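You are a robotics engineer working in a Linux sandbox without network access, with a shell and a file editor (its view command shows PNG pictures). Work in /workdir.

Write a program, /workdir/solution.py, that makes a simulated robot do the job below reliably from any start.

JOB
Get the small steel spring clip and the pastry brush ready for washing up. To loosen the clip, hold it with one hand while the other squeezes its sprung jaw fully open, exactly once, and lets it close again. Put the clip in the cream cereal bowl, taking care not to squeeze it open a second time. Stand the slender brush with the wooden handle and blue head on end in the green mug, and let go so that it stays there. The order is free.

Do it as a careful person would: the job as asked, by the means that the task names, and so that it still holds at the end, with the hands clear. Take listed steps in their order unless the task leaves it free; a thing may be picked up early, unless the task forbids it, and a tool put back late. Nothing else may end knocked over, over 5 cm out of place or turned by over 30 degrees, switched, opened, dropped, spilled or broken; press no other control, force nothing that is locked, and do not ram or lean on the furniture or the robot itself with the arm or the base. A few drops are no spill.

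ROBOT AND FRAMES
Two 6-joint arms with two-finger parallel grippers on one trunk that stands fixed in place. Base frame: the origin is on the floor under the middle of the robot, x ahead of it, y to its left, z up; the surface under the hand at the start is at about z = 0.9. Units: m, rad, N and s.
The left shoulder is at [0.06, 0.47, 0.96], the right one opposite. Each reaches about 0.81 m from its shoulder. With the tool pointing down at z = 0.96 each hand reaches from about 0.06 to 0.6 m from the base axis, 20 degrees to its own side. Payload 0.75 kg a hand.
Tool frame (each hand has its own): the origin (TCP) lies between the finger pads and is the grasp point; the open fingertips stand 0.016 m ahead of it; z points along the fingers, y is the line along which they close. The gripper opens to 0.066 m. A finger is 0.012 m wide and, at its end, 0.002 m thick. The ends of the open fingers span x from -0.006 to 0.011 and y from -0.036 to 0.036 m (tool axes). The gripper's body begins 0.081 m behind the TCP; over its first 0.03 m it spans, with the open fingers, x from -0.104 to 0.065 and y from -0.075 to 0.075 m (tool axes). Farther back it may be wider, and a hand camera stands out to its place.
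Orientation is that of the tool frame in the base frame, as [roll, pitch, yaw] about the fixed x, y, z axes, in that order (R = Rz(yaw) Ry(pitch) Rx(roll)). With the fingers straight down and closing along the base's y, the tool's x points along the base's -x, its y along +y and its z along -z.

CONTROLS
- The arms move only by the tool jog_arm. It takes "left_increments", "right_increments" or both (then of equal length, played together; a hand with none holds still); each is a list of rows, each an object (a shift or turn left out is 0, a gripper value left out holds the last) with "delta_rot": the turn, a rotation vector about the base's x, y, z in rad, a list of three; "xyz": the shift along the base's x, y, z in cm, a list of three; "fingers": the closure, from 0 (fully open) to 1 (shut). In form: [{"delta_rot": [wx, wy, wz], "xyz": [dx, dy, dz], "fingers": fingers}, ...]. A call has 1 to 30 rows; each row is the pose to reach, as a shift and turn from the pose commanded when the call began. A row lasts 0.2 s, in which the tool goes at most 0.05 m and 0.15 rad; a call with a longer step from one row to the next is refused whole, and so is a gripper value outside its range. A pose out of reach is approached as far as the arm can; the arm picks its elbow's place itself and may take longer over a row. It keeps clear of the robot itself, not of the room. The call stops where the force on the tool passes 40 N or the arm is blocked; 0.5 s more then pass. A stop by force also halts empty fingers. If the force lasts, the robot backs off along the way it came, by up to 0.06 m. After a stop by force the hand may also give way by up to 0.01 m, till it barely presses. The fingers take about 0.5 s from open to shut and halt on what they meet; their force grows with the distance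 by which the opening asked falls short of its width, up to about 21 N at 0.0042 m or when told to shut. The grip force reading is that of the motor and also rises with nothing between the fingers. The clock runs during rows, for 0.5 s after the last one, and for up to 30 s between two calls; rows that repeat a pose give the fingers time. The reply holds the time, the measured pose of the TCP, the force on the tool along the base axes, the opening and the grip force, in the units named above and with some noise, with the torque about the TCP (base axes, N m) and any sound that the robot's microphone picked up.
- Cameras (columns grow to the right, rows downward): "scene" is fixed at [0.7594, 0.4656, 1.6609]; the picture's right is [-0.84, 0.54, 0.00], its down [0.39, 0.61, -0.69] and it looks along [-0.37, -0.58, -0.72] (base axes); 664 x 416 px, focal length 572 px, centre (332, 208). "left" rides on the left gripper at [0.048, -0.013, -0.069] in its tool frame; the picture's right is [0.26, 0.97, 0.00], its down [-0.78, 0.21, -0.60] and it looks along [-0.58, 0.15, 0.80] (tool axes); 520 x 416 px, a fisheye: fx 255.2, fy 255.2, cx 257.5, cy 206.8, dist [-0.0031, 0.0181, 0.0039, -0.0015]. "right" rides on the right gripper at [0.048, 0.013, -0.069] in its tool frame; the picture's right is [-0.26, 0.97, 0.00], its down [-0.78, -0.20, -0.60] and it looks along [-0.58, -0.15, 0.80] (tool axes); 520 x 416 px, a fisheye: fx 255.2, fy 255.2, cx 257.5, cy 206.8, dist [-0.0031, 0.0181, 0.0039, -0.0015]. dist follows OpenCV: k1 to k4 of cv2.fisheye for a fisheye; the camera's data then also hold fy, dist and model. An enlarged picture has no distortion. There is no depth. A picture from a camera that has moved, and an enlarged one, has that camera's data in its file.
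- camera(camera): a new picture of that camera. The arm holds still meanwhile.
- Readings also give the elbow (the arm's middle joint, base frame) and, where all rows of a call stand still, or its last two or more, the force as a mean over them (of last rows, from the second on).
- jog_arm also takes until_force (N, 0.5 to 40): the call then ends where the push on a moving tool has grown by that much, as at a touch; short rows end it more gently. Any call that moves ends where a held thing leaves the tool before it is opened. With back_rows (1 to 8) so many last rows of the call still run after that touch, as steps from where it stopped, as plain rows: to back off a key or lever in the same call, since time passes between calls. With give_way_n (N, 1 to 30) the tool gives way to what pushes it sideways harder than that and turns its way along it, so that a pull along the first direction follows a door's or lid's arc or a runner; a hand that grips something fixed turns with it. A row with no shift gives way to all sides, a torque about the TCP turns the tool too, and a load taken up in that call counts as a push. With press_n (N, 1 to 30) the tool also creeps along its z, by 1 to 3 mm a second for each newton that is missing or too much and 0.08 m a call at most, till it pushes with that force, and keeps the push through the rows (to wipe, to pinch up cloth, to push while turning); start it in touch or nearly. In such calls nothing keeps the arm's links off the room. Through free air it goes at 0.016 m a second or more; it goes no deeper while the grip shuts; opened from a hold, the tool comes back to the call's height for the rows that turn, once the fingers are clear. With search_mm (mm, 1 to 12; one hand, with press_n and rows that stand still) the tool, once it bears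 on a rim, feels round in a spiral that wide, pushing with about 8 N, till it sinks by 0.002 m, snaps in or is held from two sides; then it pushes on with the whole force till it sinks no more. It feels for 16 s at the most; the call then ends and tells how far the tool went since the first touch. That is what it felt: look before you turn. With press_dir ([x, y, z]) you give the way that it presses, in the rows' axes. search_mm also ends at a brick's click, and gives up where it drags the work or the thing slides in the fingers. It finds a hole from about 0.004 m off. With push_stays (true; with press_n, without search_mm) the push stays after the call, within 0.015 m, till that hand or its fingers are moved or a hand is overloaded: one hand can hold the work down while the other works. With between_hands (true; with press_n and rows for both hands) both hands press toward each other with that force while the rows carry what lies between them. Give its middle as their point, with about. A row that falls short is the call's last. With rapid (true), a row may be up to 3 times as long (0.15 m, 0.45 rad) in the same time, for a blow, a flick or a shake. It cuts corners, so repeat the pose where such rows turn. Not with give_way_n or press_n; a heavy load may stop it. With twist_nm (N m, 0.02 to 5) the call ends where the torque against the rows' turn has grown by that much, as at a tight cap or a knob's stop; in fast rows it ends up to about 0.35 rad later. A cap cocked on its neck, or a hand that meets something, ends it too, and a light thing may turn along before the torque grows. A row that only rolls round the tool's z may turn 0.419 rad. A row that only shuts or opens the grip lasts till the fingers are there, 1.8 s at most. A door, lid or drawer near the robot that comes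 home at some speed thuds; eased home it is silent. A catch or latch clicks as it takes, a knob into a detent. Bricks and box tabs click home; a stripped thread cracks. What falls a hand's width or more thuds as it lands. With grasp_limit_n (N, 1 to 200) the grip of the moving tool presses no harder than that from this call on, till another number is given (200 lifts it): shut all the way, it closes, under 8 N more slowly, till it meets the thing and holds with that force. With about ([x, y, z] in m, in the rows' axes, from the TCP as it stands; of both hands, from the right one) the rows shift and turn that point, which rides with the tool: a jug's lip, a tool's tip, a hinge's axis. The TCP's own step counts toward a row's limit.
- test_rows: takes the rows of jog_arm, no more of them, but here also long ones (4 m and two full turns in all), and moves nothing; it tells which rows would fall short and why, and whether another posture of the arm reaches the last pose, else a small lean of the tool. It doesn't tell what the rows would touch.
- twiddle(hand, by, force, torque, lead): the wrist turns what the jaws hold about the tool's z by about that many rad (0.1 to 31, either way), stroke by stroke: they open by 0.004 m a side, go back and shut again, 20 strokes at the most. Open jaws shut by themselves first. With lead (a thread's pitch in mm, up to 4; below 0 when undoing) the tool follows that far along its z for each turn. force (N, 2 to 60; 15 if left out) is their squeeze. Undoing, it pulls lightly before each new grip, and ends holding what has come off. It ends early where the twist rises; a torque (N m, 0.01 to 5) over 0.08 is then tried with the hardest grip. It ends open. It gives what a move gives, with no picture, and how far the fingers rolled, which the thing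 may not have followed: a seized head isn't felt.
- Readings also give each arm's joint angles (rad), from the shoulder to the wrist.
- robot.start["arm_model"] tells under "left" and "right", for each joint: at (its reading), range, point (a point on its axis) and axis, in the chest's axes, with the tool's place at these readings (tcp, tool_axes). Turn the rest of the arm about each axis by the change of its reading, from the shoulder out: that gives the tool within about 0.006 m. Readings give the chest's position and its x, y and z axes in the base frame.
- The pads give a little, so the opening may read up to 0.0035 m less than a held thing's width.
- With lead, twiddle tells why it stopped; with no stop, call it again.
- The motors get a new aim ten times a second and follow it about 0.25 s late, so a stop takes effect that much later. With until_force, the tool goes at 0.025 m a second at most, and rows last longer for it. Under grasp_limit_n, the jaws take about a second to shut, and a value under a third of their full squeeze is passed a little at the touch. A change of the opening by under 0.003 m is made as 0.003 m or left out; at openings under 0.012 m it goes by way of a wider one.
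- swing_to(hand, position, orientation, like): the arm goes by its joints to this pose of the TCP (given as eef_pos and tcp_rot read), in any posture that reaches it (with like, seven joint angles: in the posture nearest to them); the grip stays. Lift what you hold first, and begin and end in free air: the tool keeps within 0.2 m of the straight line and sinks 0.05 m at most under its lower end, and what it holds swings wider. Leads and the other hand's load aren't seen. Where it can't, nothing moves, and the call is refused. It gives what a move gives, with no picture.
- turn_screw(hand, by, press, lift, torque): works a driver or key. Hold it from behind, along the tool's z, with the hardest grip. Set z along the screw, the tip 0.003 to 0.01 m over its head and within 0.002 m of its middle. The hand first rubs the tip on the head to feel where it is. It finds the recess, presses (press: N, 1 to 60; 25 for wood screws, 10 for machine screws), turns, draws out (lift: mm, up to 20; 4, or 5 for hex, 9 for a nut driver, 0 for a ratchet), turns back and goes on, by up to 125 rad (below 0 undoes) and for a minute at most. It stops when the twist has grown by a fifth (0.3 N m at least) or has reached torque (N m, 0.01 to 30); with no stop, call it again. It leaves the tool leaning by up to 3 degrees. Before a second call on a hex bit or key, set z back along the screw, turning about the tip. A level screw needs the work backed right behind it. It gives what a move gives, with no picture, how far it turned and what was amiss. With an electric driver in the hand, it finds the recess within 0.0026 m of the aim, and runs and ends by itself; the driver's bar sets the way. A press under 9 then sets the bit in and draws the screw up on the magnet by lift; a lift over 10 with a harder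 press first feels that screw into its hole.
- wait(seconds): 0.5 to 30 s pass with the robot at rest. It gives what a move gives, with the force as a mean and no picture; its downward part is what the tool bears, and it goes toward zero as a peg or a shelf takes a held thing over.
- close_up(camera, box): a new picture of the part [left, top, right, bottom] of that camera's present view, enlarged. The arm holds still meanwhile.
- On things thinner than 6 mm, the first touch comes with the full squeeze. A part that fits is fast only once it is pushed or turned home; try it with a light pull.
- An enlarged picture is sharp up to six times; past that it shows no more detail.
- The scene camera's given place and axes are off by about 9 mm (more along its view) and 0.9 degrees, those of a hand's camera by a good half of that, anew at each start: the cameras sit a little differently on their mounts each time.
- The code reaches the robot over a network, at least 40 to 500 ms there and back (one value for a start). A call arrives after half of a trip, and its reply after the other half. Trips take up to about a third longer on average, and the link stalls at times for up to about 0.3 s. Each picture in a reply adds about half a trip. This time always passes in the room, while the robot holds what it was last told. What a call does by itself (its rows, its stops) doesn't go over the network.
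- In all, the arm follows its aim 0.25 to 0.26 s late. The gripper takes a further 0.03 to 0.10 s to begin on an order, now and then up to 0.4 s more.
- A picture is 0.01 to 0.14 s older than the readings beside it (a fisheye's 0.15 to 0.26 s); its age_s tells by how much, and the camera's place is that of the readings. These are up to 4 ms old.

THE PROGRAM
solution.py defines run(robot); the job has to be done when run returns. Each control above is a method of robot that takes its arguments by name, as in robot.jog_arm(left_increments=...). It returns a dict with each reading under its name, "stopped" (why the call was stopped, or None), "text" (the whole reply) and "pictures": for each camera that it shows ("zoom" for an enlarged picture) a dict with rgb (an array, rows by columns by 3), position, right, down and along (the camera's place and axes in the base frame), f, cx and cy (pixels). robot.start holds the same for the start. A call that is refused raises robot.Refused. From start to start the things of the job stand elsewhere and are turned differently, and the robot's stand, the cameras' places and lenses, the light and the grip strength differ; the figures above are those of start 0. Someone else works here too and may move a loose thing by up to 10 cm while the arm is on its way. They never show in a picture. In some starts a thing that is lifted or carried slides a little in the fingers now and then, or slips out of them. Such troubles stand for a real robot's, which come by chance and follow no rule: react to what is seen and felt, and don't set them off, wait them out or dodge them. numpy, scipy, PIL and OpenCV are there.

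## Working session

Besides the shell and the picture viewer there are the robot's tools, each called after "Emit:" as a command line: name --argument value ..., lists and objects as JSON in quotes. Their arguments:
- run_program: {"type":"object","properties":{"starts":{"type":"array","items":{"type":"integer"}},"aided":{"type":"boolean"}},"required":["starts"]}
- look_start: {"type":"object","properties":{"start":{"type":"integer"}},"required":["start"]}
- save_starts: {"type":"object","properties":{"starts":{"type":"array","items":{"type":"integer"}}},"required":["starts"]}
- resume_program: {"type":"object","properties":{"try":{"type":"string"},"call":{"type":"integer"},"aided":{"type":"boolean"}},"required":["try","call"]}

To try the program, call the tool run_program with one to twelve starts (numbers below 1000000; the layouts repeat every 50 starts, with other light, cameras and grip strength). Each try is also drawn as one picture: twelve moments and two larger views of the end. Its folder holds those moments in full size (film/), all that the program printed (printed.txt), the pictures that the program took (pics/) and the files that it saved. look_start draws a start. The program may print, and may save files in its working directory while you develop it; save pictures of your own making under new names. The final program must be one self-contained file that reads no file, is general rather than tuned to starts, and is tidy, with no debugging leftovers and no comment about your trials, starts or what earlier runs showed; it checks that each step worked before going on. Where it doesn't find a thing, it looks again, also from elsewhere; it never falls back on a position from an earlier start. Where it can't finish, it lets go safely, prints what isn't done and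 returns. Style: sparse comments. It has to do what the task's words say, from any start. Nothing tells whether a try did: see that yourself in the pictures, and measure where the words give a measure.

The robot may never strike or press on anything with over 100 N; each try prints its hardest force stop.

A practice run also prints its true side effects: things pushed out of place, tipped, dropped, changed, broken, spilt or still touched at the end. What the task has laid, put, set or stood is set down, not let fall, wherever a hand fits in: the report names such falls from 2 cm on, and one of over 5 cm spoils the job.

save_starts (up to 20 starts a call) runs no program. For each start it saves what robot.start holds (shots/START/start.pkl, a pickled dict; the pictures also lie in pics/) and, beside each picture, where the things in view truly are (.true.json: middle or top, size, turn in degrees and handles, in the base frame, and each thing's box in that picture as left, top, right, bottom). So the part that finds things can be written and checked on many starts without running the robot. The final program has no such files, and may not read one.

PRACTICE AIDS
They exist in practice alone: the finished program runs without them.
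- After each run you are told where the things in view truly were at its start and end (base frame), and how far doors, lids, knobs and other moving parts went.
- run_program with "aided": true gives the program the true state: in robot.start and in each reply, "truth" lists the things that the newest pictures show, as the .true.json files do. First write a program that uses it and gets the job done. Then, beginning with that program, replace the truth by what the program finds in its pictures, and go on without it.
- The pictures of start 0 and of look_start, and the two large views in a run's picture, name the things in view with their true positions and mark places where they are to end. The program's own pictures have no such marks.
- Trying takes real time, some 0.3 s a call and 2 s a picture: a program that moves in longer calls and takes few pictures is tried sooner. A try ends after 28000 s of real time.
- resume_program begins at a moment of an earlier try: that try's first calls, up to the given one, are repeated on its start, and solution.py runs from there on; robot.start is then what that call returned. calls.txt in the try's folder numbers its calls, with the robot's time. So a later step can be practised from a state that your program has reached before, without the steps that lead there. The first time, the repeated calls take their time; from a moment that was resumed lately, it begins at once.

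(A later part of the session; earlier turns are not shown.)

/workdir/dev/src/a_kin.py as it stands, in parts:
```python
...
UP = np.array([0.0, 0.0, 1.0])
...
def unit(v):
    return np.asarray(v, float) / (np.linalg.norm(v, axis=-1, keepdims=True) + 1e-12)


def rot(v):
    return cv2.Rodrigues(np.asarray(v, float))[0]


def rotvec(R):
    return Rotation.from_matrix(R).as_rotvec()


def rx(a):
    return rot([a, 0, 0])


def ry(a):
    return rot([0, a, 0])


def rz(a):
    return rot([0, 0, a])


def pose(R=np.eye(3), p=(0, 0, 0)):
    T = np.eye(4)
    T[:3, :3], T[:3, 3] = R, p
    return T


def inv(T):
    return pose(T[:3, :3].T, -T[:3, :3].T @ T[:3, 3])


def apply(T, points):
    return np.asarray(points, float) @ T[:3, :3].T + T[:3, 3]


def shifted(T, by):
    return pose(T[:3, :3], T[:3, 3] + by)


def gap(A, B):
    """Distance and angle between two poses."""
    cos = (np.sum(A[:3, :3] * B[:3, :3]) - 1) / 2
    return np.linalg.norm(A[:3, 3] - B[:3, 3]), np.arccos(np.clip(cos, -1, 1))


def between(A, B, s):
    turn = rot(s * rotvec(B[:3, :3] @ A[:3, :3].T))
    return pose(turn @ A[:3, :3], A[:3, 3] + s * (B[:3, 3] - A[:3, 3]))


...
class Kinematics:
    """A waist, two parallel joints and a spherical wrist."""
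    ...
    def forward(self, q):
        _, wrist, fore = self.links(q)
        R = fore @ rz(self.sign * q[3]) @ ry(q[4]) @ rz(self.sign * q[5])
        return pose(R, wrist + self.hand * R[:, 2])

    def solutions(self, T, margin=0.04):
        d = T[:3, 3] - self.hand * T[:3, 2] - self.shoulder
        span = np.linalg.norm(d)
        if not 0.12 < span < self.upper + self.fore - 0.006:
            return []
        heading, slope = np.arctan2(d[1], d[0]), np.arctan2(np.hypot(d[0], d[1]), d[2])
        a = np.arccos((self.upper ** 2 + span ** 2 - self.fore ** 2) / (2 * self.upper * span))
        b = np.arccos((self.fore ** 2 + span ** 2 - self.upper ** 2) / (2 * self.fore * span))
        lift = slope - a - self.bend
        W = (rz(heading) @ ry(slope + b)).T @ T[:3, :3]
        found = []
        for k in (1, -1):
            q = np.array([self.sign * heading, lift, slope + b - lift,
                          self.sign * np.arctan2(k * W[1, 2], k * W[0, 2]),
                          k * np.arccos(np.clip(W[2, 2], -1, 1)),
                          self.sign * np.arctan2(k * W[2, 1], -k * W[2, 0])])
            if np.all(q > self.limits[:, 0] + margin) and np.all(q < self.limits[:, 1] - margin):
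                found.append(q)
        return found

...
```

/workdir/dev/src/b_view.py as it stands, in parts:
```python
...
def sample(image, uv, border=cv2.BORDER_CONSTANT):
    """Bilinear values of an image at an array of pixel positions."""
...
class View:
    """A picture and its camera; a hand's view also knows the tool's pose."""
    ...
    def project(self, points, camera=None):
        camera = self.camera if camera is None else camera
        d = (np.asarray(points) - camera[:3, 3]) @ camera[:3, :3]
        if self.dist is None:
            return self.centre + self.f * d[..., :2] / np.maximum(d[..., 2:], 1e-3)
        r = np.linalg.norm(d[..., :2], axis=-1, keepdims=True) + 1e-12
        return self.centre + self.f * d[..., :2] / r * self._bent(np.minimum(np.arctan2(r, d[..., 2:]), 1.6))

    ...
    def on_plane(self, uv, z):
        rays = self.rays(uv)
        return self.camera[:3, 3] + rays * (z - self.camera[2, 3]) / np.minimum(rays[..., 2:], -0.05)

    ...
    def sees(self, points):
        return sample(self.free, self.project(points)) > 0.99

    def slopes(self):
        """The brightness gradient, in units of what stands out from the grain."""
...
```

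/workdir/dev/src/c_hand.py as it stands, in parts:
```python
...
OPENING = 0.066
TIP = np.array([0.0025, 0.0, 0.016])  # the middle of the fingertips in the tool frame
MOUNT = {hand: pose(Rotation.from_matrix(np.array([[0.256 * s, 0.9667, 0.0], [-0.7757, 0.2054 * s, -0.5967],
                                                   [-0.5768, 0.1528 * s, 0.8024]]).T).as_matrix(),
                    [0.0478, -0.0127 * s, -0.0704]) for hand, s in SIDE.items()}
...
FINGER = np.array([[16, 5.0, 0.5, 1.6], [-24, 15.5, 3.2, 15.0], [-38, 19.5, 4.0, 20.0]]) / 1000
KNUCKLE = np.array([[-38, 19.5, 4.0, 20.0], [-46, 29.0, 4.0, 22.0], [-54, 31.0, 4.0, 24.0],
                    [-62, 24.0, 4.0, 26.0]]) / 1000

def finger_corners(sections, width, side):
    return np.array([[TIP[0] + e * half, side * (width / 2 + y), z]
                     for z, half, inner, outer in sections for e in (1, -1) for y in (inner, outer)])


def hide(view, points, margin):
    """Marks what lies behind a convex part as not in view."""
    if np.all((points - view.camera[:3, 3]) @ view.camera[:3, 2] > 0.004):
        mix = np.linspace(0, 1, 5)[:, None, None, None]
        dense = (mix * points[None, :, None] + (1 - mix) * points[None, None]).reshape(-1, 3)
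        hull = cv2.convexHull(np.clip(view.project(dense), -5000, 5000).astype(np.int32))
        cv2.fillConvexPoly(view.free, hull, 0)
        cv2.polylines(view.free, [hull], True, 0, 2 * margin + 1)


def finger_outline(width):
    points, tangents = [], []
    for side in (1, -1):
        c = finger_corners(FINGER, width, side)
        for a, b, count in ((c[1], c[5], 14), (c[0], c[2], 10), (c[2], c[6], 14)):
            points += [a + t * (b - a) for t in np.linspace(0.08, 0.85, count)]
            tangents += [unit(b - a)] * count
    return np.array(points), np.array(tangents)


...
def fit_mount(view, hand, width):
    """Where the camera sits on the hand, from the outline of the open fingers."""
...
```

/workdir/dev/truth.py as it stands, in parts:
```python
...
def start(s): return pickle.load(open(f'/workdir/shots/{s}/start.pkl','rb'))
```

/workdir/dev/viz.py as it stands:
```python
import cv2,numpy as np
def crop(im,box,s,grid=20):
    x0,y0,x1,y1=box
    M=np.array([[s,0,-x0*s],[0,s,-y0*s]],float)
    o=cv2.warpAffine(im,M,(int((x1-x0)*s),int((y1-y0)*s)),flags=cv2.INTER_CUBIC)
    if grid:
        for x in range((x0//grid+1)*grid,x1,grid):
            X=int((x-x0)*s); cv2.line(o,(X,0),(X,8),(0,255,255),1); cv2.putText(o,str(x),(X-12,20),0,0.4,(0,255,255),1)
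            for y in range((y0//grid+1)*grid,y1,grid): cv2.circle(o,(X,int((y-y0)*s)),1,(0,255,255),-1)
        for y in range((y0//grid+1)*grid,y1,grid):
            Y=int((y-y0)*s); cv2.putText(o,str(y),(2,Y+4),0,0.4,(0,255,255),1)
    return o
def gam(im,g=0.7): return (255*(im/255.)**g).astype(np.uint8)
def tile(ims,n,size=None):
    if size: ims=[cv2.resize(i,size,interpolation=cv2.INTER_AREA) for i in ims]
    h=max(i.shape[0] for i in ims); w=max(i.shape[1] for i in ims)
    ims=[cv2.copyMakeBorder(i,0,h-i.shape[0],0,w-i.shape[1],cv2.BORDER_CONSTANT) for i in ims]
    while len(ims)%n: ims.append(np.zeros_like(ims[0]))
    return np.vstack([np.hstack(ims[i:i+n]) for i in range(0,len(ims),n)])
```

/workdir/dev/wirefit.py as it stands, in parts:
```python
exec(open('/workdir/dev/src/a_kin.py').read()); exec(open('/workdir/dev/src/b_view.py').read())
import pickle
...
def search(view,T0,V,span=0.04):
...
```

```bash
cd /workdir/dev; python3 - <<'E'
import re
p='src/c_hand.py'; s=open(p).read()
a=s.index('def hide'); b=s.index('def finger_outline')
s=s[:a]+'''def hide(view, corners, margin=3):
    """Marks what lies behind a convex part as not in view."""
    mix = np.linspace(0, 1, 5)[:, None, None, None]
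    points = (mix * corners[None, :, None] + (1 - mix) * corners[None, None]).reshape(-1, 3)
    points = points[(points - view.camera[:3, 3]) @ view.camera[:3, 2] > 0.003]
    if len(points) > 3:
        hull = cv2.convexHull(view.project(points).astype(np.int32))
        cv2.fillConvexPoly(view.free, hull, 0)
        cv2.polylines(view.free, [hull], True, 0, 2 * margin + 1)


def hide_fingers(view, tool, width, sides=(1, -1)):
    for side in sides:
        for sections in (FINGER, KNUCKLE):
            hide(view, apply(tool, finger_corners(sections, width, side)))


def hand_spheres(width):
    """The hand as spheres in the tool frame: x, y, z, radius."""
    balls = []
    for side in (1, -1):
        for z, half, y, r in ((15, 4, 1, 1), (9, 5, 2, 2), (2, 5.5, 4, 3), (-7, 7, 5.5, 4.5), (-18, 8.5, 8, 6),
                              (-32, 11, 11, 8), (-48, 18, 13, 11), (-66, 15, 20, 14)):
            balls += [[2.5 + e * half, side * (500 * width + y), z, r] for e in (-1, 0, 1)]
    balls += [[x, y, z, 15] for x in (-14, 12) for y in (-54, -36, -18, 0, 18, 36, 54) for z in (-93, -112)]
    balls += [[52, y, -76, 17] for y in (-12, 12)] + [[36, 0, -105, 18], [-45, 0, -122, 20]]
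    balls += [[x, y, z, 17] for x, z in ((-72, -119), (-93, -109)) for y in (-10, 10)]
    balls += [[0, 0, z, 36] for z in (-135, -165, -200)]
    return np.array(balls) / 1000


'''+s[b:]
s=s.replace("[-62, 24.0, 4.0, 26.0]]","[-62, 25.0, 4.0, 26.0], [-78, 25.0, 4.0, 36.0]]")
open(p,'w').write(s)
p='src/a_kin.py'; s=open(p).read()
a=s.index('    def solutions')
s=s[:a]+'''    def inverse(self, T, spare=1.0):
        """Joints for a pose, clear of the limits, a stretched arm and a straight wrist; else None."""
        d = T[:3, 3] - self.hand * T[:3, 2] - self.shoulder
        span = np.linalg.norm(d)
        if not 0.14 < span < self.upper + self.fore - 0.004 - 0.010 * spare or np.hypot(d[0], d[1]) < 0.08:
            return None
        heading, slope = np.arctan2(d[1], d[0]), np.arctan2(np.hypot(d[0], d[1]), d[2])
        a = np.arccos((self.upper ** 2 + span ** 2 - self.fore ** 2) / (2 * self.upper * span))
        b = np.arccos((self.fore ** 2 + span ** 2 - self.upper ** 2) / (2 * self.fore * span))
        lift = slope - a - self.bend
        W = (rz(heading) @ ry(slope + b)).T @ T[:3, :3]
        q = np.array([self.sign * heading, lift, slope + b - lift, self.sign * np.arctan2(W[1, 2], W[0, 2]),
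                      np.arccos(np.clip(W[2, 2], -1, 1)), self.sign * np.arctan2(W[2, 1], -W[2, 0])])
        margin = 0.02 + 0.05 * spare
        inside = np.all(q > self.limits[:, 0] + margin) and np.all(q < self.limits[:, 1] - margin)
        return q if inside and q[4] > 0.1 + 0.15 * spare else None

'''
open(p,'w').write(s)
E
cat > src/d_arm.py <<'E'

# -------------------------------------------------------------------- arms

PLAY = 0.85 * np.array([0.005, 0.0165, 0.0115, 0.008, 0.0065, 0.006])  # the joints' lag from friction, rad


class Setback(Exception):
    """A step did not work out."""


class Arm:
    def __init__(self, robot, hand):
        self.robot, self.hand = robot, hand
        self.kin = Kinematics(robot.start["arm_model"][hand], np.array(robot.start["chest position"]))
        self.mount = MOUNT[hand]
        self.lens = View(robot.start["pictures"][hand])
        self.read(robot.start)
        self.forget_command()

    def read(self, reply):
        self.q = np.array(reply[self.hand + "_joint angles"])[[0, 1, 3, 4, 5, 6]]
        self.tool = self.kin.forward(self.q)
        self.width = reply[self.hand + "_gripper_width"]
        self.force = np.array(reply[self.hand + "_force"])

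    def forget_command(self):
        self.command, self.slack, self.sag = self.q.copy(), np.zeros(6), np.zeros(6)

    def follow(self, path, speed=1.0, widths=None, rest=2):
        """Goes through joint waypoints, leading each joint by its friction. False if stopped."""
        rows, last, aim, slack = [], self.q, self.command, self.slack
        for k, q in enumerate(path):
            slack = np.clip(slack + 8 * (q - last), -PLAY, PLAY)
            goal = q + self.sag + slack
            fine = [self.kin.forward(aim + s * (goal - aim)) for s in np.linspace(0, 1, 7)]
            steps = np.array([gap(a, b) for a, b in zip(fine, fine[1:])]) / [0.04, 0.135]
            count = int(6 * steps.max() / speed) + 1
            rows += [(aim + (goal - aim) * (i + 1) / count, widths and widths[k]) for i in range(count)]
            last, aim = q, goal
        rows += [rows[-1]] * rest
        for k in range(0, len(rows), 30):
            if not self.send(rows[k:k + 30]):
                return False
        self.slack, self.sag = slack, np.clip(self.command - self.q - slack, -0.06, 0.06)
        return True

    def send(self, rows):
        origin, increments = self.kin.forward(self.command), []
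        for q, width in rows:
            T = self.kin.forward(q)
            row = {"xyz": (100 * (T[:3, 3] - origin[:3, 3])).tolist(),
                   "delta_rot": rotvec(T[:3, :3] @ origin[:3, :3].T).tolist()}
            if width is not None:
                row["fingers"] = float(np.clip(1 - width / OPENING, 0, 1))
            increments.append(row)
        reply = self.robot.jog_arm(**{self.hand + "_increments": increments})
        self.read(reply)
        self.command = rows[-1][0]
        if reply["stopped"]:
            self.forget_command()
        return not reply["stopped"]

    def line_to(self, T, start=None, spare=0.0):
        """Joint waypoints along a straight line, or None."""
        last = self.q if start is None else start
        A = self.kin.forward(last)
        count = int(max(np.array(gap(A, T)) / [0.02, 0.08])) + 1
        path = []
        for k in range(count):
            q = self.kin.inverse(between(A, T, (k + 1) / count), spare)
            if q is None or np.abs(q - last).max() > 0.7:
                return None
            path.append(q)
            last = q
        return path

    def go(self, T, speed=0.5, within=None, tries=3):
        """Moves along a straight line and, if asked, trims what is left. True if it got there."""
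        for _ in range(1 + (tries if within else 0)):
            path = self.line_to(T)
            if path is None:
                raise Setback("a pose is out of the %s arm's reach" % self.hand)
            if not self.follow(path, speed):
                return False
            if within is None or gap(self.tool, T)[0] < within:
                return True
        return gap(self.tool, T)[0] < within + 0.002

    def set_width(self, width, rows=5):
        return self.send([(self.command, width)] * rows)

    def pause(self, seconds=0.5):
        self.read(self.robot.wait(seconds=seconds))

    def view_of(self, picture):
        view = View(picture)
        view.tool = view.camera @ inv(MOUNT[self.hand])
        view.camera = view.tool @ self.mount
        hide_fingers(view, view.tool, self.width)
        return view

    def zoom(self, box):
        return self.view_of(self.robot.close_up(camera=self.hand, box=box)["pictures"]["zoom"])

    def look(self, points=None, margin=0.02):
        """The whole picture, or an enlarged one of these points."""
        if points is None:
            return self.view_of(self.robot.camera(camera=self.hand)["pictures"][self.hand])
        return self.zoom(frame(self.lens, points, margin, self.tool @ self.mount))

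    def calibrate(self):
        mount, agree = fit_mount(self.zoom([110, 50, 410, 320]), self.hand, self.width)
        if agree > 0.7:
            self.mount = mount
        return agree > 0.7


def frame(view, points, margin, camera=None):
    """A box of a camera's picture around points."""
    around = np.reshape(points, (-1, 1, 3)) + margin * np.r_[np.eye(3), -np.eye(3)]
    uv = view.project(around.reshape(-1, 3), camera)
    size = np.array([view.width, view.height])
    low, high = np.clip(uv.min(0), 0, size), np.clip(uv.max(0), 0, size)
    half = np.clip((high - low) / 2, 45, 190)
    half = np.maximum(half, 0.6 * half.max())
    middle = np.clip((low + high) / 2, half, size - half)
    return [int(v) for v in np.r_[middle - half, middle + half]]

E
cat > src/e_clip.py <<'E'

# ---------------------------------------------------------- seeing the clip
# The clip's frame, as it rests lever up: origin under the coil, x toward the hook, z up.

TABLE = 0.9
WIRE = 0.00078
COIL = np.array([0.0, 0.0, 0.0089])
HOOK = np.array([0.0585, 0.0, 0.0085])
JAW_TRAVEL = np.radians(44)
CLIP_BODY = np.array([[-2, 5.7, 4.4], [-20, 5.8, 0.7], [-19.7, -5.6, 0.7], [7.6, -4.2, 6.1], [61.4, -5.6, 13.7],
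                      [63.6, -5.6, 12.4], [64.1, -5.6, 9], [63.2, -5.5, 6.5], [54.5, -5.3, 2.5], [50.6, -4.1, 1.2],
                      [48.4, -0.3, 0.4], [50.3, 3.6, 1.1], [54.3, 5.1, 2.5], [63.2, 5.5, 6.6], [64, 5.6, 9.5],
                      [63.4, 5.6, 12.6], [61.4, 5.6, 14], [4.3, -1.3, 5.6]]) / 1000
CLIP_LEVER = np.array([[-21.5, 5.9, 3.9], [-21.3, -5.6, 3.3], [9.4, 4.4, 40.8], [11.3, -1, 41.9],
                       [9.6, -7.6, 38.6], [-4.4, 4.1, 12.5]]) / 1000
CLIP_CORNERS = np.r_[CLIP_BODY, CLIP_LEVER]


def clip_wire(step, opened=0.0):
    """Points along the wire, their directions and their part: 0 jaw, 1 stem, 2 hook, 3 lever."""
    points, tangents, parts = [], [], []
    for line in (CLIP_BODY, (CLIP_LEVER - COIL) @ ry(opened).T + COIL):
        for a, b in zip(line, line[1:]):
            count = max(1, round(np.linalg.norm(b - a) / step))
            for t in (np.arange(count) + 0.5) / count:
                points.append(a + t * (b - a))
                tangents.append(unit(b - a))
                parts.append(np.digitize(points[-1][0], [0.0, 0.047]) if line is CLIP_BODY else 3)
    return np.array(points), np.array(tangents), np.array(parts)


def wire_response(view, points, tangents, reach):
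    """How much the picture looks like a wire, at offsets across each model point."""
    uv, scale = view.project(points), view.scale(points.mean(0))
    t = view.project(points + 0.001 * tangents) - uv
    usable = view.sees(points) & (np.linalg.norm(t, axis=1) > 0.0003 * scale)
    t = unit(t)
    n = np.c_[-t[:, 1], t[:, 0]]
    half = round(2 * (WIRE * scale + 0.8))
    s = 0.5 * np.arange(-int(2 * reach) - 3 * half, int(2 * reach) + 3 * half + 1)
    at = (uv[:, None] + n[:, None] * s[None, :, None]).astype(np.float32)
    along = (max(1.5, 0.0008 * scale) * t[:, None]).astype(np.float32)
    g = sum(cv2.remap(view.slopes(), at + k * along, None, cv2.INTER_LINEAR) for k in (-1, 0, 1)) / 3
    g = (g[..., 0] * n[:, :1] + g[..., 1] * n[:, 1:]).astype(np.float32)
    busy = np.tanh(cv2.dilate(np.abs(g), np.ones((1, 3))))
    inner = cv2.blur(busy, (2 * half + 1, 1))
    outer = (cv2.blur(busy, (4 * half + 1, 1)) * (4 * half + 1) - inner * (2 * half + 1)) / (2 * half)
    window = np.ones((1, 2 * half + 1))
    two_sided = np.tanh(1.5 * np.minimum(cv2.dilate(g, window), cv2.dilate(-g, window)).clip(0))
    response = cv2.GaussianBlur((inner - 0.6 * outer) * two_sided, (5, 1), 1.0)[:, 3 * half:-3 * half]
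    return uv, n, s[3 * half:-3 * half], response * usable[:, None], usable


def clip_score(view, T, wire):
    """The match of the whole clip, and of each part that is in view."""
    points, tangents, parts = wire
    *_, response, usable = wire_response(view, apply(T, points), tangents @ T[:3, :3].T, 1.0)
    values = response.max(1)
    each = np.array([values[usable & (parts == k)].mean() if np.sum(usable & (parts == k)) > 7 else np.nan
                     for k in range(4)])
    if usable.mean() < 0.3:
        return 0.0, each
    return 0.7 * values[usable].mean() + 0.3 * np.nanmin(each), each


def fit_clip(view, T, wire, reaches=(0.004, 0.003, 0.002, 0.0015, 0.001), freedom=None):
    """Pulls the wire model onto the picture. freedom: the covariance of its turn and shift."""
    stiffness = np.linalg.inv(np.diag([0.12 ** 2] * 3 + [0.02 ** 2] * 3) if freedom is None else freedom)
    moved = np.zeros(6)
    for reach in reaches:
        points, hinge = apply(T, wire[0]), apply(T, HOOK)
        reach = max(2.0, reach * view.scale(points.mean(0)))
        uv, n, s, response, _ = wire_response(view, points, wire[1] @ T[:3, :3].T, reach)
        best = np.argmax(response * (1 - 0.35 * (s / reach) ** 2), 1)
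        offset, strength = s[best], response[np.arange(len(best)), best].clip(0)
        G = np.stack([((view.project(points + 1e-4 * e) - uv) * n).sum(1) / 1e-4 for e in np.eye(3)], 1)
        J, x = np.c_[np.cross(points - hinge, G), G], np.zeros(6)
        for k in range(6):
            w = strength ** 2 / (1 + ((offset - J @ x) / max(0.8, reach * 0.7 ** k)) ** 2) / max(1.0, 0.3 * reach) ** 2
            x = np.linalg.solve(J.T @ (J * w[:, None]) + stiffness, J.T @ (w * offset) - stiffness @ moved)
        moved += x
        T = pose(rot(x[:3]), hinge + x[3:] - rot(x[:3]) @ hinge) @ T
    return T


def stroke(direction, half):
    kernel = np.zeros((2 * half + 1, 2 * half + 1), np.uint8)
    ends = np.round(half + half * np.array([direction, -direction])).astype(int).tolist()
    return cv2.line(kernel, ends[0], ends[1], 1)


def line_maps(view, scale):
    """Thin lines in eight directions, spread by the search's tolerance."""
    maps = []
    for angle in np.arange(8) * np.pi / 8:
        t = np.array([np.cos(angle), np.sin(angle)], np.float32)
        n = np.array([-t[1], t[0]])
        along = stroke(t, max(3, int(0.0015 * scale))).astype(np.float32)
        g = cv2.filter2D(view.slopes() @ n, -1, along / along.sum())
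        across = stroke(n, round(WIRE * scale + 1.1))
        maps.append(np.tanh(1.3 * np.minimum(cv2.dilate(g, across), cv2.dilate(-g, across)).clip(0)) * view.free)
    maps = np.array(maps)
    r = max(1, round(0.0014 * scale))
    disc = cv2.getStructuringElement(cv2.MORPH_ELLIPSE, (2 * r + 1, 2 * r + 1))
    spread = [cv2.GaussianBlur(cv2.dilate(m, disc), (0, 0), 0.6 * r) for m in (maps - 0.6 * np.roll(maps, 4, 0)).clip(0)]
    spread = np.array([m - 0.7 * cv2.blur(m, (14 * r + 1, 14 * r + 1)) for m in spread])
    return spread, cv2.GaussianBlur(maps.mean(0), (0, 0), 0.002 * scale)


def search_clip(view, turns, places, keep=6):
    """The best match among these orientations with the coil at these places: pose, score."""
    places = places[view.sees(places)]
    if not len(places):
        return None, 0.0
    scale = float(np.median(view.scale(places)))
    maps, busy = line_maps(view, scale)
    wide = 2 * int(0.008 * scale) + 1
    busy = busy * (busy > 0.6 * cv2.dilate(busy, np.ones((wide, wide))))
    places = places[np.argsort(-sample(busy, view.project(places)))[:1500]]
    points, tangents, _ = clip_wire(0.006)
    axes = view.camera[:3, :3]
    origins = ((places - view.camera[:3, 3]) @ axes).astype(np.float32)
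    scores = []
    for R in turns:
        local, d = ((points - COIL) @ R.T @ axes).astype(np.float32), (tangents @ R.T @ axes).astype(np.float32)
        z = np.maximum(origins[:, None, 2] + local[:, 2], 0.01)
        x, y = (origins[:, None, 0] + local[:, 0]) / z, (origins[:, None, 1] + local[:, 1]) / z
        way = np.rint(np.arctan2(d[:, 1] - y * d[:, 2], d[:, 0] - x * d[:, 2]) * (8 / np.pi)).astype(int) & 7
        col = np.clip(view.f * x + float(view.centre[0] + 0.5), 0, view.width - 1).astype(int)
        row = np.clip(view.f * y + float(view.centre[1] + 0.5), 0, view.height - 1).astype(int)
        scores.append(maps[way, row, col].mean(1))
    scores, wire, found = np.array(scores), clip_wire(0.0015), []
    for _ in range(keep):
        i, j = np.unravel_index(np.argmax(scores), scores.shape)
        alike = np.einsum("nij,ij->n", turns, turns[i]) > 1 + 2 * np.cos(0.2)
        scores[np.ix_(alike, np.linalg.norm(places - places[j], axis=1) < 0.005)] = -1
        T = fit_clip(view, pose(turns[i], places[j] - turns[i] @ COIL), wire)
        found.append((T, clip_score(view, T, wire)[0]))
    return max(found, key=lambda f: f[1])


RESTS = [np.eye(3), rx(np.radians(90)), rx(np.radians(-92))]


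def find_clip(view, near=None, radius=0.05, heights=(0.0,)):
    """The clip lying on the counter, anywhere in the picture or near a place: pose, score."""
    step = max(2, int(0.0016 * view.scale(view.on_plane([view.width / 2, view.height / 2], TABLE))))
    uv = np.mgrid[0:view.width:step, 0:view.height:step].reshape(2, -1).T
    places = np.concatenate([view.on_plane(uv, TABLE + COIL[2] + h) for h in heights])
    if near is None:
        places = places[(places[:, 0] > 0.18) & (places[:, 0] < 0.8) & (np.abs(places[:, 1]) < 0.6)]
    else:
        places = places[np.linalg.norm(places[:, :2] - near[:2], axis=1) < radius]
    turns = np.array([rz(a) @ rest for rest in RESTS for a in np.radians(np.arange(0, 360, 4))])
    return search_clip(view, turns, places)


def track_clip(view, T, shift=0.01, turn=0.1, axis=UP):
    """The clip near an expected pose: pose, score."""
    coil = apply(T, COIL)
    ray = unit(coil - view.camera[:3, 3])
    a = unit(np.cross(ray, view.camera[:3, 0]))
    across, deep = np.arange(-shift, shift + 1e-6, 0.0015), np.linspace(-shift, shift, 2 * int(shift / 0.006) + 1)
    places = coil + np.stack(np.meshgrid(across, across, deep), -1).reshape(-1, 3) @ np.array([a, np.cross(ray, a), ray])
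    turns = np.array([rot(k * axis) @ T[:3, :3] for k in np.linspace(-turn, turn, 2 * int(turn / 0.05) + 1)])
    wire = clip_wire(0.0015)
    direct = fit_clip(view, T, wire)
    return max([(direct, clip_score(view, direct, wire)[0]), search_clip(view, turns, places, 4)], key=lambda f: f[1])

E
cat > harness.py <<'E'

# ===== development harness
import pickle as _pk, time as _tm, traceback as _tb
_LOG=[]; _NOTES=[]; _T=[0.0]
def note(*a):
    with np.printoptions(precision=3,suppress=True,linewidth=200): print('[%d %.0fs]'%(len(_LOG),_T[0]),*[round(float(x),4) if isinstance(x,(float,np.floating)) else x for x in a])
def shot(tag,view,lines=(),text=''):
    im=(255*(view.rgb[:,:,::-1]/255.)**0.7).astype(np.uint8).copy()
    e=cv2.morphologyEx((view.free>0.5).astype(np.uint8),cv2.MORPH_GRADIENT,np.ones((2,2)))>0; im[e]=(160,90,0)
    for L in lines: cv2.polylines(im,[np.clip(view.project(np.array(L))*16,-1e6,1e6).astype(np.int32)],False,(0,0,255),1,cv2.LINE_AA,4)
    cv2.putText(im,'%d %s %s'%(len(_LOG),tag,text),(4,20),0,0.65,(0,255,255),2); _NOTES.append(0)
    cv2.imwrite('dbg_%03d_%03d_%s.jpg'%(len(_NOTES),len(_LOG),tag),im)
def clipshot(tag,view,T,score,opened=0.0):
    shot(tag,view,[] if T is None else [apply(T,CLIP_BODY),apply(T,(CLIP_LEVER-COIL)@ry(opened).T+COIL)],'%.2f'%score)
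def TRUE(name):
    for n,k,r in _LOG[::-1]+[(0,0,_START[0])]:
        for t in r.get('truth') or []:
            if t['name']==name: return t
_START=[None]
class _Proxy:
    def __init__(s,r): s._r=r; s.start=r.start; s.Refused=r.Refused; _START[0]=r.start
    def __getattr__(s,n):
        def f(**k):
            r=getattr(s._r,n)(**k); _T[0]=r.get('time',_T[0])
            _LOG.append((n,k,{a:({c:{x:(y if x!='rgb' else cv2.imencode('.png',y)[1]) for x,y in p.items()} for c,p in b.items()} if a=='pictures' else b) for a,b in r.items()}))
            if r.get('stopped'): note('STOPPED',r['stopped'])
            for a in r:
                if 'sound' in a or 'heard' in a: note('SOUND',a,r[a])
            return r
        return f
_run=run
def run(robot):
    t0=_tm.process_time()
    try: _run(_Proxy(robot))
    except Exception: _tb.print_exc(file=__import__('sys').stdout)
    _pk.dump((robot.start,_LOG),open('log.pkl','wb')); note('cpu',_tm.process_time()-t0)
_print=print; _out=[]
def print(*a,**k):
    open('notes.txt','a').write(' '.join(map(str,a))+'\n')
    if not str(a[0]).startswith('['): _print(*a)
E
cat > exp3.py <<'E'

def run(robot):
    L,R=Arm(robot,'left'),Arm(robot,'right')
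    D=ry(np.pi)
    def swing(a,T,sp=1.0): a.follow([a.kin.inverse(T,0)],sp)
    swing(R,pose(D,[0.3,-0.3,1.15])); note(L.calibrate(),R.calibrate())
    j=TRUE('clip jaw'); v=unit(j['axis']); C=pose(np.c_[np.cross(v,UP),v,UP],[*j['pivot'][:2],0.9])
    t=np.radians(20); Rg=ry(t)@D
    G=pose(Rg,HOOK-Rg@(TIP-[0,0,0.0055]))
    for k,back in enumerate((0.07,0.03,0.012)):
        T=C@G@pose(p=[0,0,-back])
        if k==0: swing(L,shifted(T,[0,0,0.05]))
        ok=L.go(T,within=0.0015); note('go',ok,1e3*(L.tool[:3,3]-T[:3,3]))
        if k==1: L.set_width(0.03)
        vw=L.look(apply(C,CLIP_CORNERS),0.02 if k==0 else 0.008)
        C2,s=find_clip(vw,apply(C,COIL),0.04,(-0.008,0,0.008)) if k==0 else track_clip(vw,C)
        clipshot('pick',vw,C2,s); note(s,1e3*(apply(C2,HOOK)-apply(C,HOOK)),np.degrees(rotvec(C2[:3,:3]@C[:3,:3].T)),gap(vw.tool,L.tool)); C=C2
    T=C@G; ok=L.go(T,0.2,within=0.001); note('go',ok,1e3*(L.tool[:3,3]-T[:3,3]),L.force)
    L.set_width(0.0); note('grip',L.width)
    L.go(shifted(T,[0,0,0.1]))
    def inhand(tag,H):
        vw=L.look(apply(L.tool@H,CLIP_CORNERS),0.01); C2,s=track_clip(vw,vw.tool@H,0.015,0.4,vw.tool[:3,1]); clipshot(tag,vw,C2,s)
        H2=inv(vw.tool)@C2; note(tag,s,L.width,1e3*apply(H2,HOOK),np.degrees(rotvec(H2[:3,:3]@H[:3,:3].T)),TRUE('clip jaw')['now']); return H2
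    H=inhand('held',inv(G))
    # squeeze poses in the clip's frame
    def pinch(f,side,flip,extra=0.0):
        phi=np.radians(8.5+24*(1-f)); n=np.array([-np.sin(phi),0,np.cos(phi)]); e=np.array([np.cos(phi),0,np.sin(phi)])
        contact=np.array([0.036,-0.001,0.0093]); tip=(CLIP_LEVER[3]-COIL)@ry(f*JAW_TRAVEL).T+COIL
        w=(tip-contact)@n+WIRE
        z=np.cos(0.26)*np.array([0,side,0])+np.sin(0.26)*e; y=flip*n; Rs=np.c_[np.cross(y,z),y,z]
        return pose(Rs,contact-0.0087*e+n*(w/2+extra)-Rs@(TIP-[0,0,0.014])),w
    best=None
    rg=np.random.default_rng(0)
    for Rw in Rotation.random(1500,random_state=1).as_matrix():
        Cw=pose(Rw,[0.36,0.03,1.1]); qh=L.kin.inverse(Cw@inv(H),2)
        if qh is None or (Cw@inv(H))[2,2]>-0.2: continue
        for side in (1,-1):
            for flip in (1,-1):
                S=[Cw@pinch(f,side,flip)[0] for f in (0,1)]
                qs=[R.kin.inverse(x,2) for x in S+[S[0]@pose(p=[0,0,-0.08])]]
                if any(q is None for q in qs) or S[0][2,2]>-0.2 or np.ptp(qs,axis=0).max()>1: continue
                if pinch(0,side,flip)[0][0,0]>0: continue
                c=abs(qh[3])+abs(qs[0][3])+0.3*abs(qh[5]-L.q[5])+0.3*abs(qs[0][5])+abs(qh[4]-1.1)+abs(qs[0][4]-1.1)
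                if best is None or c<best[0]: best=(c,Cw,side,flip,qh,qs)
    c,Cw,side,flip,qh,qs=best; note(side,flip,qh,qs[0])
    L.follow([qh]); L.go(Cw@inv(H),within=0.002); H=inhand('held',H); C=L.tool@H
    S0,w0=pinch(0,side,flip,0.002)
    swing(R,C@S0@pose(p=[0,0,-0.07]))
    for k,back in enumerate((0.06,0.03,0.0)):
        if k==1: R.set_width(w0+0.014)
        T=C@S0@pose(p=[0,0,-back]); ok=R.go(T,0.3,within=0.001); note('go',ok,1e3*(R.tool[:3,3]-T[:3,3]))
        vw=R.look(apply(C,CLIP_CORNERS),0.025 if k==0 else 0.01); hide_fingers(vw,C@inv(H),L.width)
        C2,s=track_clip(vw,C,0.024 if k==0 else 0.008,0.2,C[:3,1]); clipshot('sq',vw,C2,s)
        note(s,1e3*(apply(C2,COIL)-apply(C,COIL)),np.degrees(rotvec(C2[:3,:3]@C[:3,:3].T))); C=C2
    def scene(tag):
        sv=View(robot.start['pictures']['scene']); shot(tag,View(robot.close_up(camera='scene',box=frame(sv,apply(C,CLIP_CORNERS),0.03))['pictures']['zoom']))
    scene('scene')
    for f in (0,0.15,0.3,0.45,0.6,0.75,0.9,1.0,1.01,0.75,0.5,0.25,0):
        S,w=pinch(min(f,1),side,flip)
        R.follow([R.kin.inverse(C@S,0)],0.3,widths=[w-0.003 if f<=1 else 0.0],rest=3)
        vw=R.look(apply(C,CLIP_CORNERS),0.01); clipshot('f%.2f'%f,vw,C,0,f*JAW_TRAVEL); L.pause()
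        note(f,w,R.width,_LOG[-1][2]['right_grip_force'],L.width,TRUE('clip jaw')['now'],1e3*(R.tool[:3,3]-(C@S)[:3,3]))
        if f==1.01: scene('scene'); inhand('held',H)
    R.follow([R.kin.inverse(C@S0,0)],0.3,widths=[w0+0.014],rest=3)
    R.go(C@S0@pose(p=[0,0,-0.07]),0.3)
    inhand('held',H)
E
cat src/*.py exp3.py harness.py > ../solution.py
```

```text
(no output)
```

Emit:
run_program --starts '[25]' --aided true

```text
start 25: the program ran to its end; ended at 133 s after 90 calls; force stops 0; side effects: clip is still touched; picture: runs/007_start25/film.png
truly, at the start (base frame, m): wire hanging clip middle [0.34, 0.175, 0.906], turned 69.0 degrees; clip jaw middle [0.364, 0.167, 0.925], turned to -20.0 degrees (shut -20.0, open 24.0); used cereal bowl middle [0.629, 0.089, 0.934], turned -164.0 degrees; oil brush middle [0.389, -0.11, 0.906], turned 14.0 degrees; used mug middle [0.585, -0.125, 0.947], turned -88.0 degrees
truly, at the end (base frame, m): wire hanging clip middle [0.35, 0.045, 1.127], turned 92.0 degrees; clip jaw middle [0.381, 0.043, 1.124], turned to -20.0 degrees (shut -20.0, open 24.0); used cereal bowl middle [0.629, 0.089, 0.934], turned -164.0 degrees; oil brush middle [0.389, -0.11, 0.906], turned 14.0 degrees; used mug middle [0.585, -0.125, 0.947], turned -88.0 degrees; used teaspoon middle [0.61, 0.26, 0.907], turned -10.0 degrees; sponge middle [0.715, -0.115, 0.916]; cutlery unit drawer middle [0.548, 0.17, 0.777], slid to 0.0 (shut 0.0, open 0.565); burnt milk pan middle [0.615, -0.35, 0.949], turned -82.0 degrees
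truly, parts that move: clip jaw turns from -20 (shut) to 24 (open) degrees: -20 at the start, -20 to 24 on the way, -20 at the end; cutlery unit drawer slides from 0 (shut) to 565 (open) mm: 0 at the start, 0 to 0 on the way, 0 at the end
```

```bash
cd /workdir/dev; cat ../runs/007_start25/notes.txt; cat > show.py <<'E'
import sys,glob,re,cv2
from viz import tile
# show.py runglob regex ncols size
fs=[f for f in sorted(glob.glob(f'/workdir/runs/{sys.argv[1]}/dbg_*.jpg')) if re.search(sys.argv[2],f.split('/')[-1])]
n=int(sys.argv[3]) if len(sys.argv)>3 else 5; S=int(sys.argv[4]) if len(sys.argv)>4 else 380
ims=[]
for f in fs:
    im=cv2.imread(f); s=S/max(im.shape[:2]); im=cv2.resize(im,None,fx=s,fy=s,interpolation=cv2.INTER_AREA)
    cv2.putText(im,f.split('/')[-2].split('start')[1],(4,im.shape[0]-6),0,0.5,(0,255,0),1); ims.append(im)
print(len(fs)); cv2.imwrite('/workdir/dev/v.png',tile(ims,n))
E
python3 show.py 007_start25 'pick|held|sq|scene|f0.45|f1.01' 5 380
```

```text
[3 2s] True True
[8 19s] go True [ 1.789 -0.06  -1.305]
[9 19s] 0.4335 [-1.216 -6.422  9.614] [-3.88  -0.521  1.17 ] (np.float64(0.0005507711644714846), np.float64(0.001485185149265755))
[13 28s] go False [-0.291 -1.981  3.53 ]
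[15 30s] 0.4497 [-1.564 -0.098 -4.056] [ 2.222 -2.993 -0.17 ] (np.float64(0.0009261810392270747), np.float64(0.0007510232880023328))
[17 35s] go True [-0.181  0.058 -0.903]
[18 35s] 0.4854 [-1.625  0.28   2.122] [-2.323 -0.275 -0.133] (np.float64(0.0006962797595561147), np.float64(0.0009196404496426854))
[22 42s] go False [ 1.596 -3.287  3.477] [-0.8  1.8 -5. ]
[23 44s] grip 0.0118
[25 46s] held 0.4828 0.0118 [-0.593  0.064 15.771] [  1.434 -15.807   0.818] -20.0
[25 46s] -1 -1 [ 0.656  0.151  1.339  0.845  1.353 -2.523] [ 0.815  0.46   1.033  0.877  1.078 -1.141]
[31 57s] held 0.4937 0.0118 [ 0.021  0.259 12.855] [-2.105  1.294 -2.347] -20.0
[36 69s] go False [-2.148 -0.429  9.806]
[37 69s] 0.5754 [ 3.303 -6.085 16.805] [-1.127 -5.619  2.26 ]
[39 74s] go True [-0.029 -0.156  0.102]
[40 74s] 0.5847 [ 0.207 -1.348  0.345] [-1.532 -0.317 -0.215]
[44 81s] go True [-0.161 -0.358 -0.625]
[45 81s] 0.5901 [ 0.353  2.117 -2.987] [1.254 0.427 0.102]
[49 86s] 0 0.0415 0.0396 0.3 0.0118 -19.5 [ 1.392 -0.145 -3.304]
[52 90s] 0.15 0.0381 0.0363 0.9 0.0118 -6.3 [-2.645 -0.796  6.518]
[55 93s] 0.3 0.0346 0.0314 1.3 0.0118 -2.6 [0.962 0.65  2.642]
[58 96s] 0.45 0.0309 0.0266 0.4 0.0118 4.2 [-0.474 -0.051 -0.508]
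[59 98s] STOPPED stopped in row 4 (right hand): the held thing left the tool; the commanded pose is now the measured one
[61 100s] 0.6 0.0272 0.0244 1.6 0.0118 8.1 [ 1.059 -0.266 -0.091]
[64 103s] 0.75 0.0234 0.02 2.6 0.0118 15.6 [ 1.976 -0.949 -0.742]
[65 104s] STOPPED stopped in row 4 (right hand): the held thing left the tool; the commanded pose is now the measured one
[65 104s] SOUND heard thud
[67 106s] 0.9 0.0195 0.0163 3.4 0.0118 23.4 [-0.476  0.552 -1.278]
[70 109s] 1.0 0.0168 0.0152 7.0 0.0118 24.0 [-0.343  0.322  0.008]
[73 112s] 1.01 0.0168 0.0144 33.1 0.0118 24.0 [ 0.511  0.976 -1.794]
[75 112s] held 0.3422 0.0118 [ 1.28   0.057 11.291] [-2.209  2.12  -0.357] 24.0
[78 117s] 0.75 0.0234 0.0192 2.7 0.0118 17.0 [ 1.443 -1.104 -4.433]
[81 121s] 0.5 0.0297 0.027 1.3 0.0118 2.3 [ 2.462  0.57  -3.846]
[84 124s] 0.25 0.0358 0.0333 0.6 0.0118 -7.6 [-2.339  1.93  -0.928]
[87 128s] 0 0.0415 0.0392 2.0 0.0118 -19.6 [-1.476 -0.358  0.012]
[90 132s] held 0.5014 0.0118 [ 0.249 -0.125  9.463] [0.29  0.356 2.468] -20.0
[90 132s] cpu 18.7868
14
```

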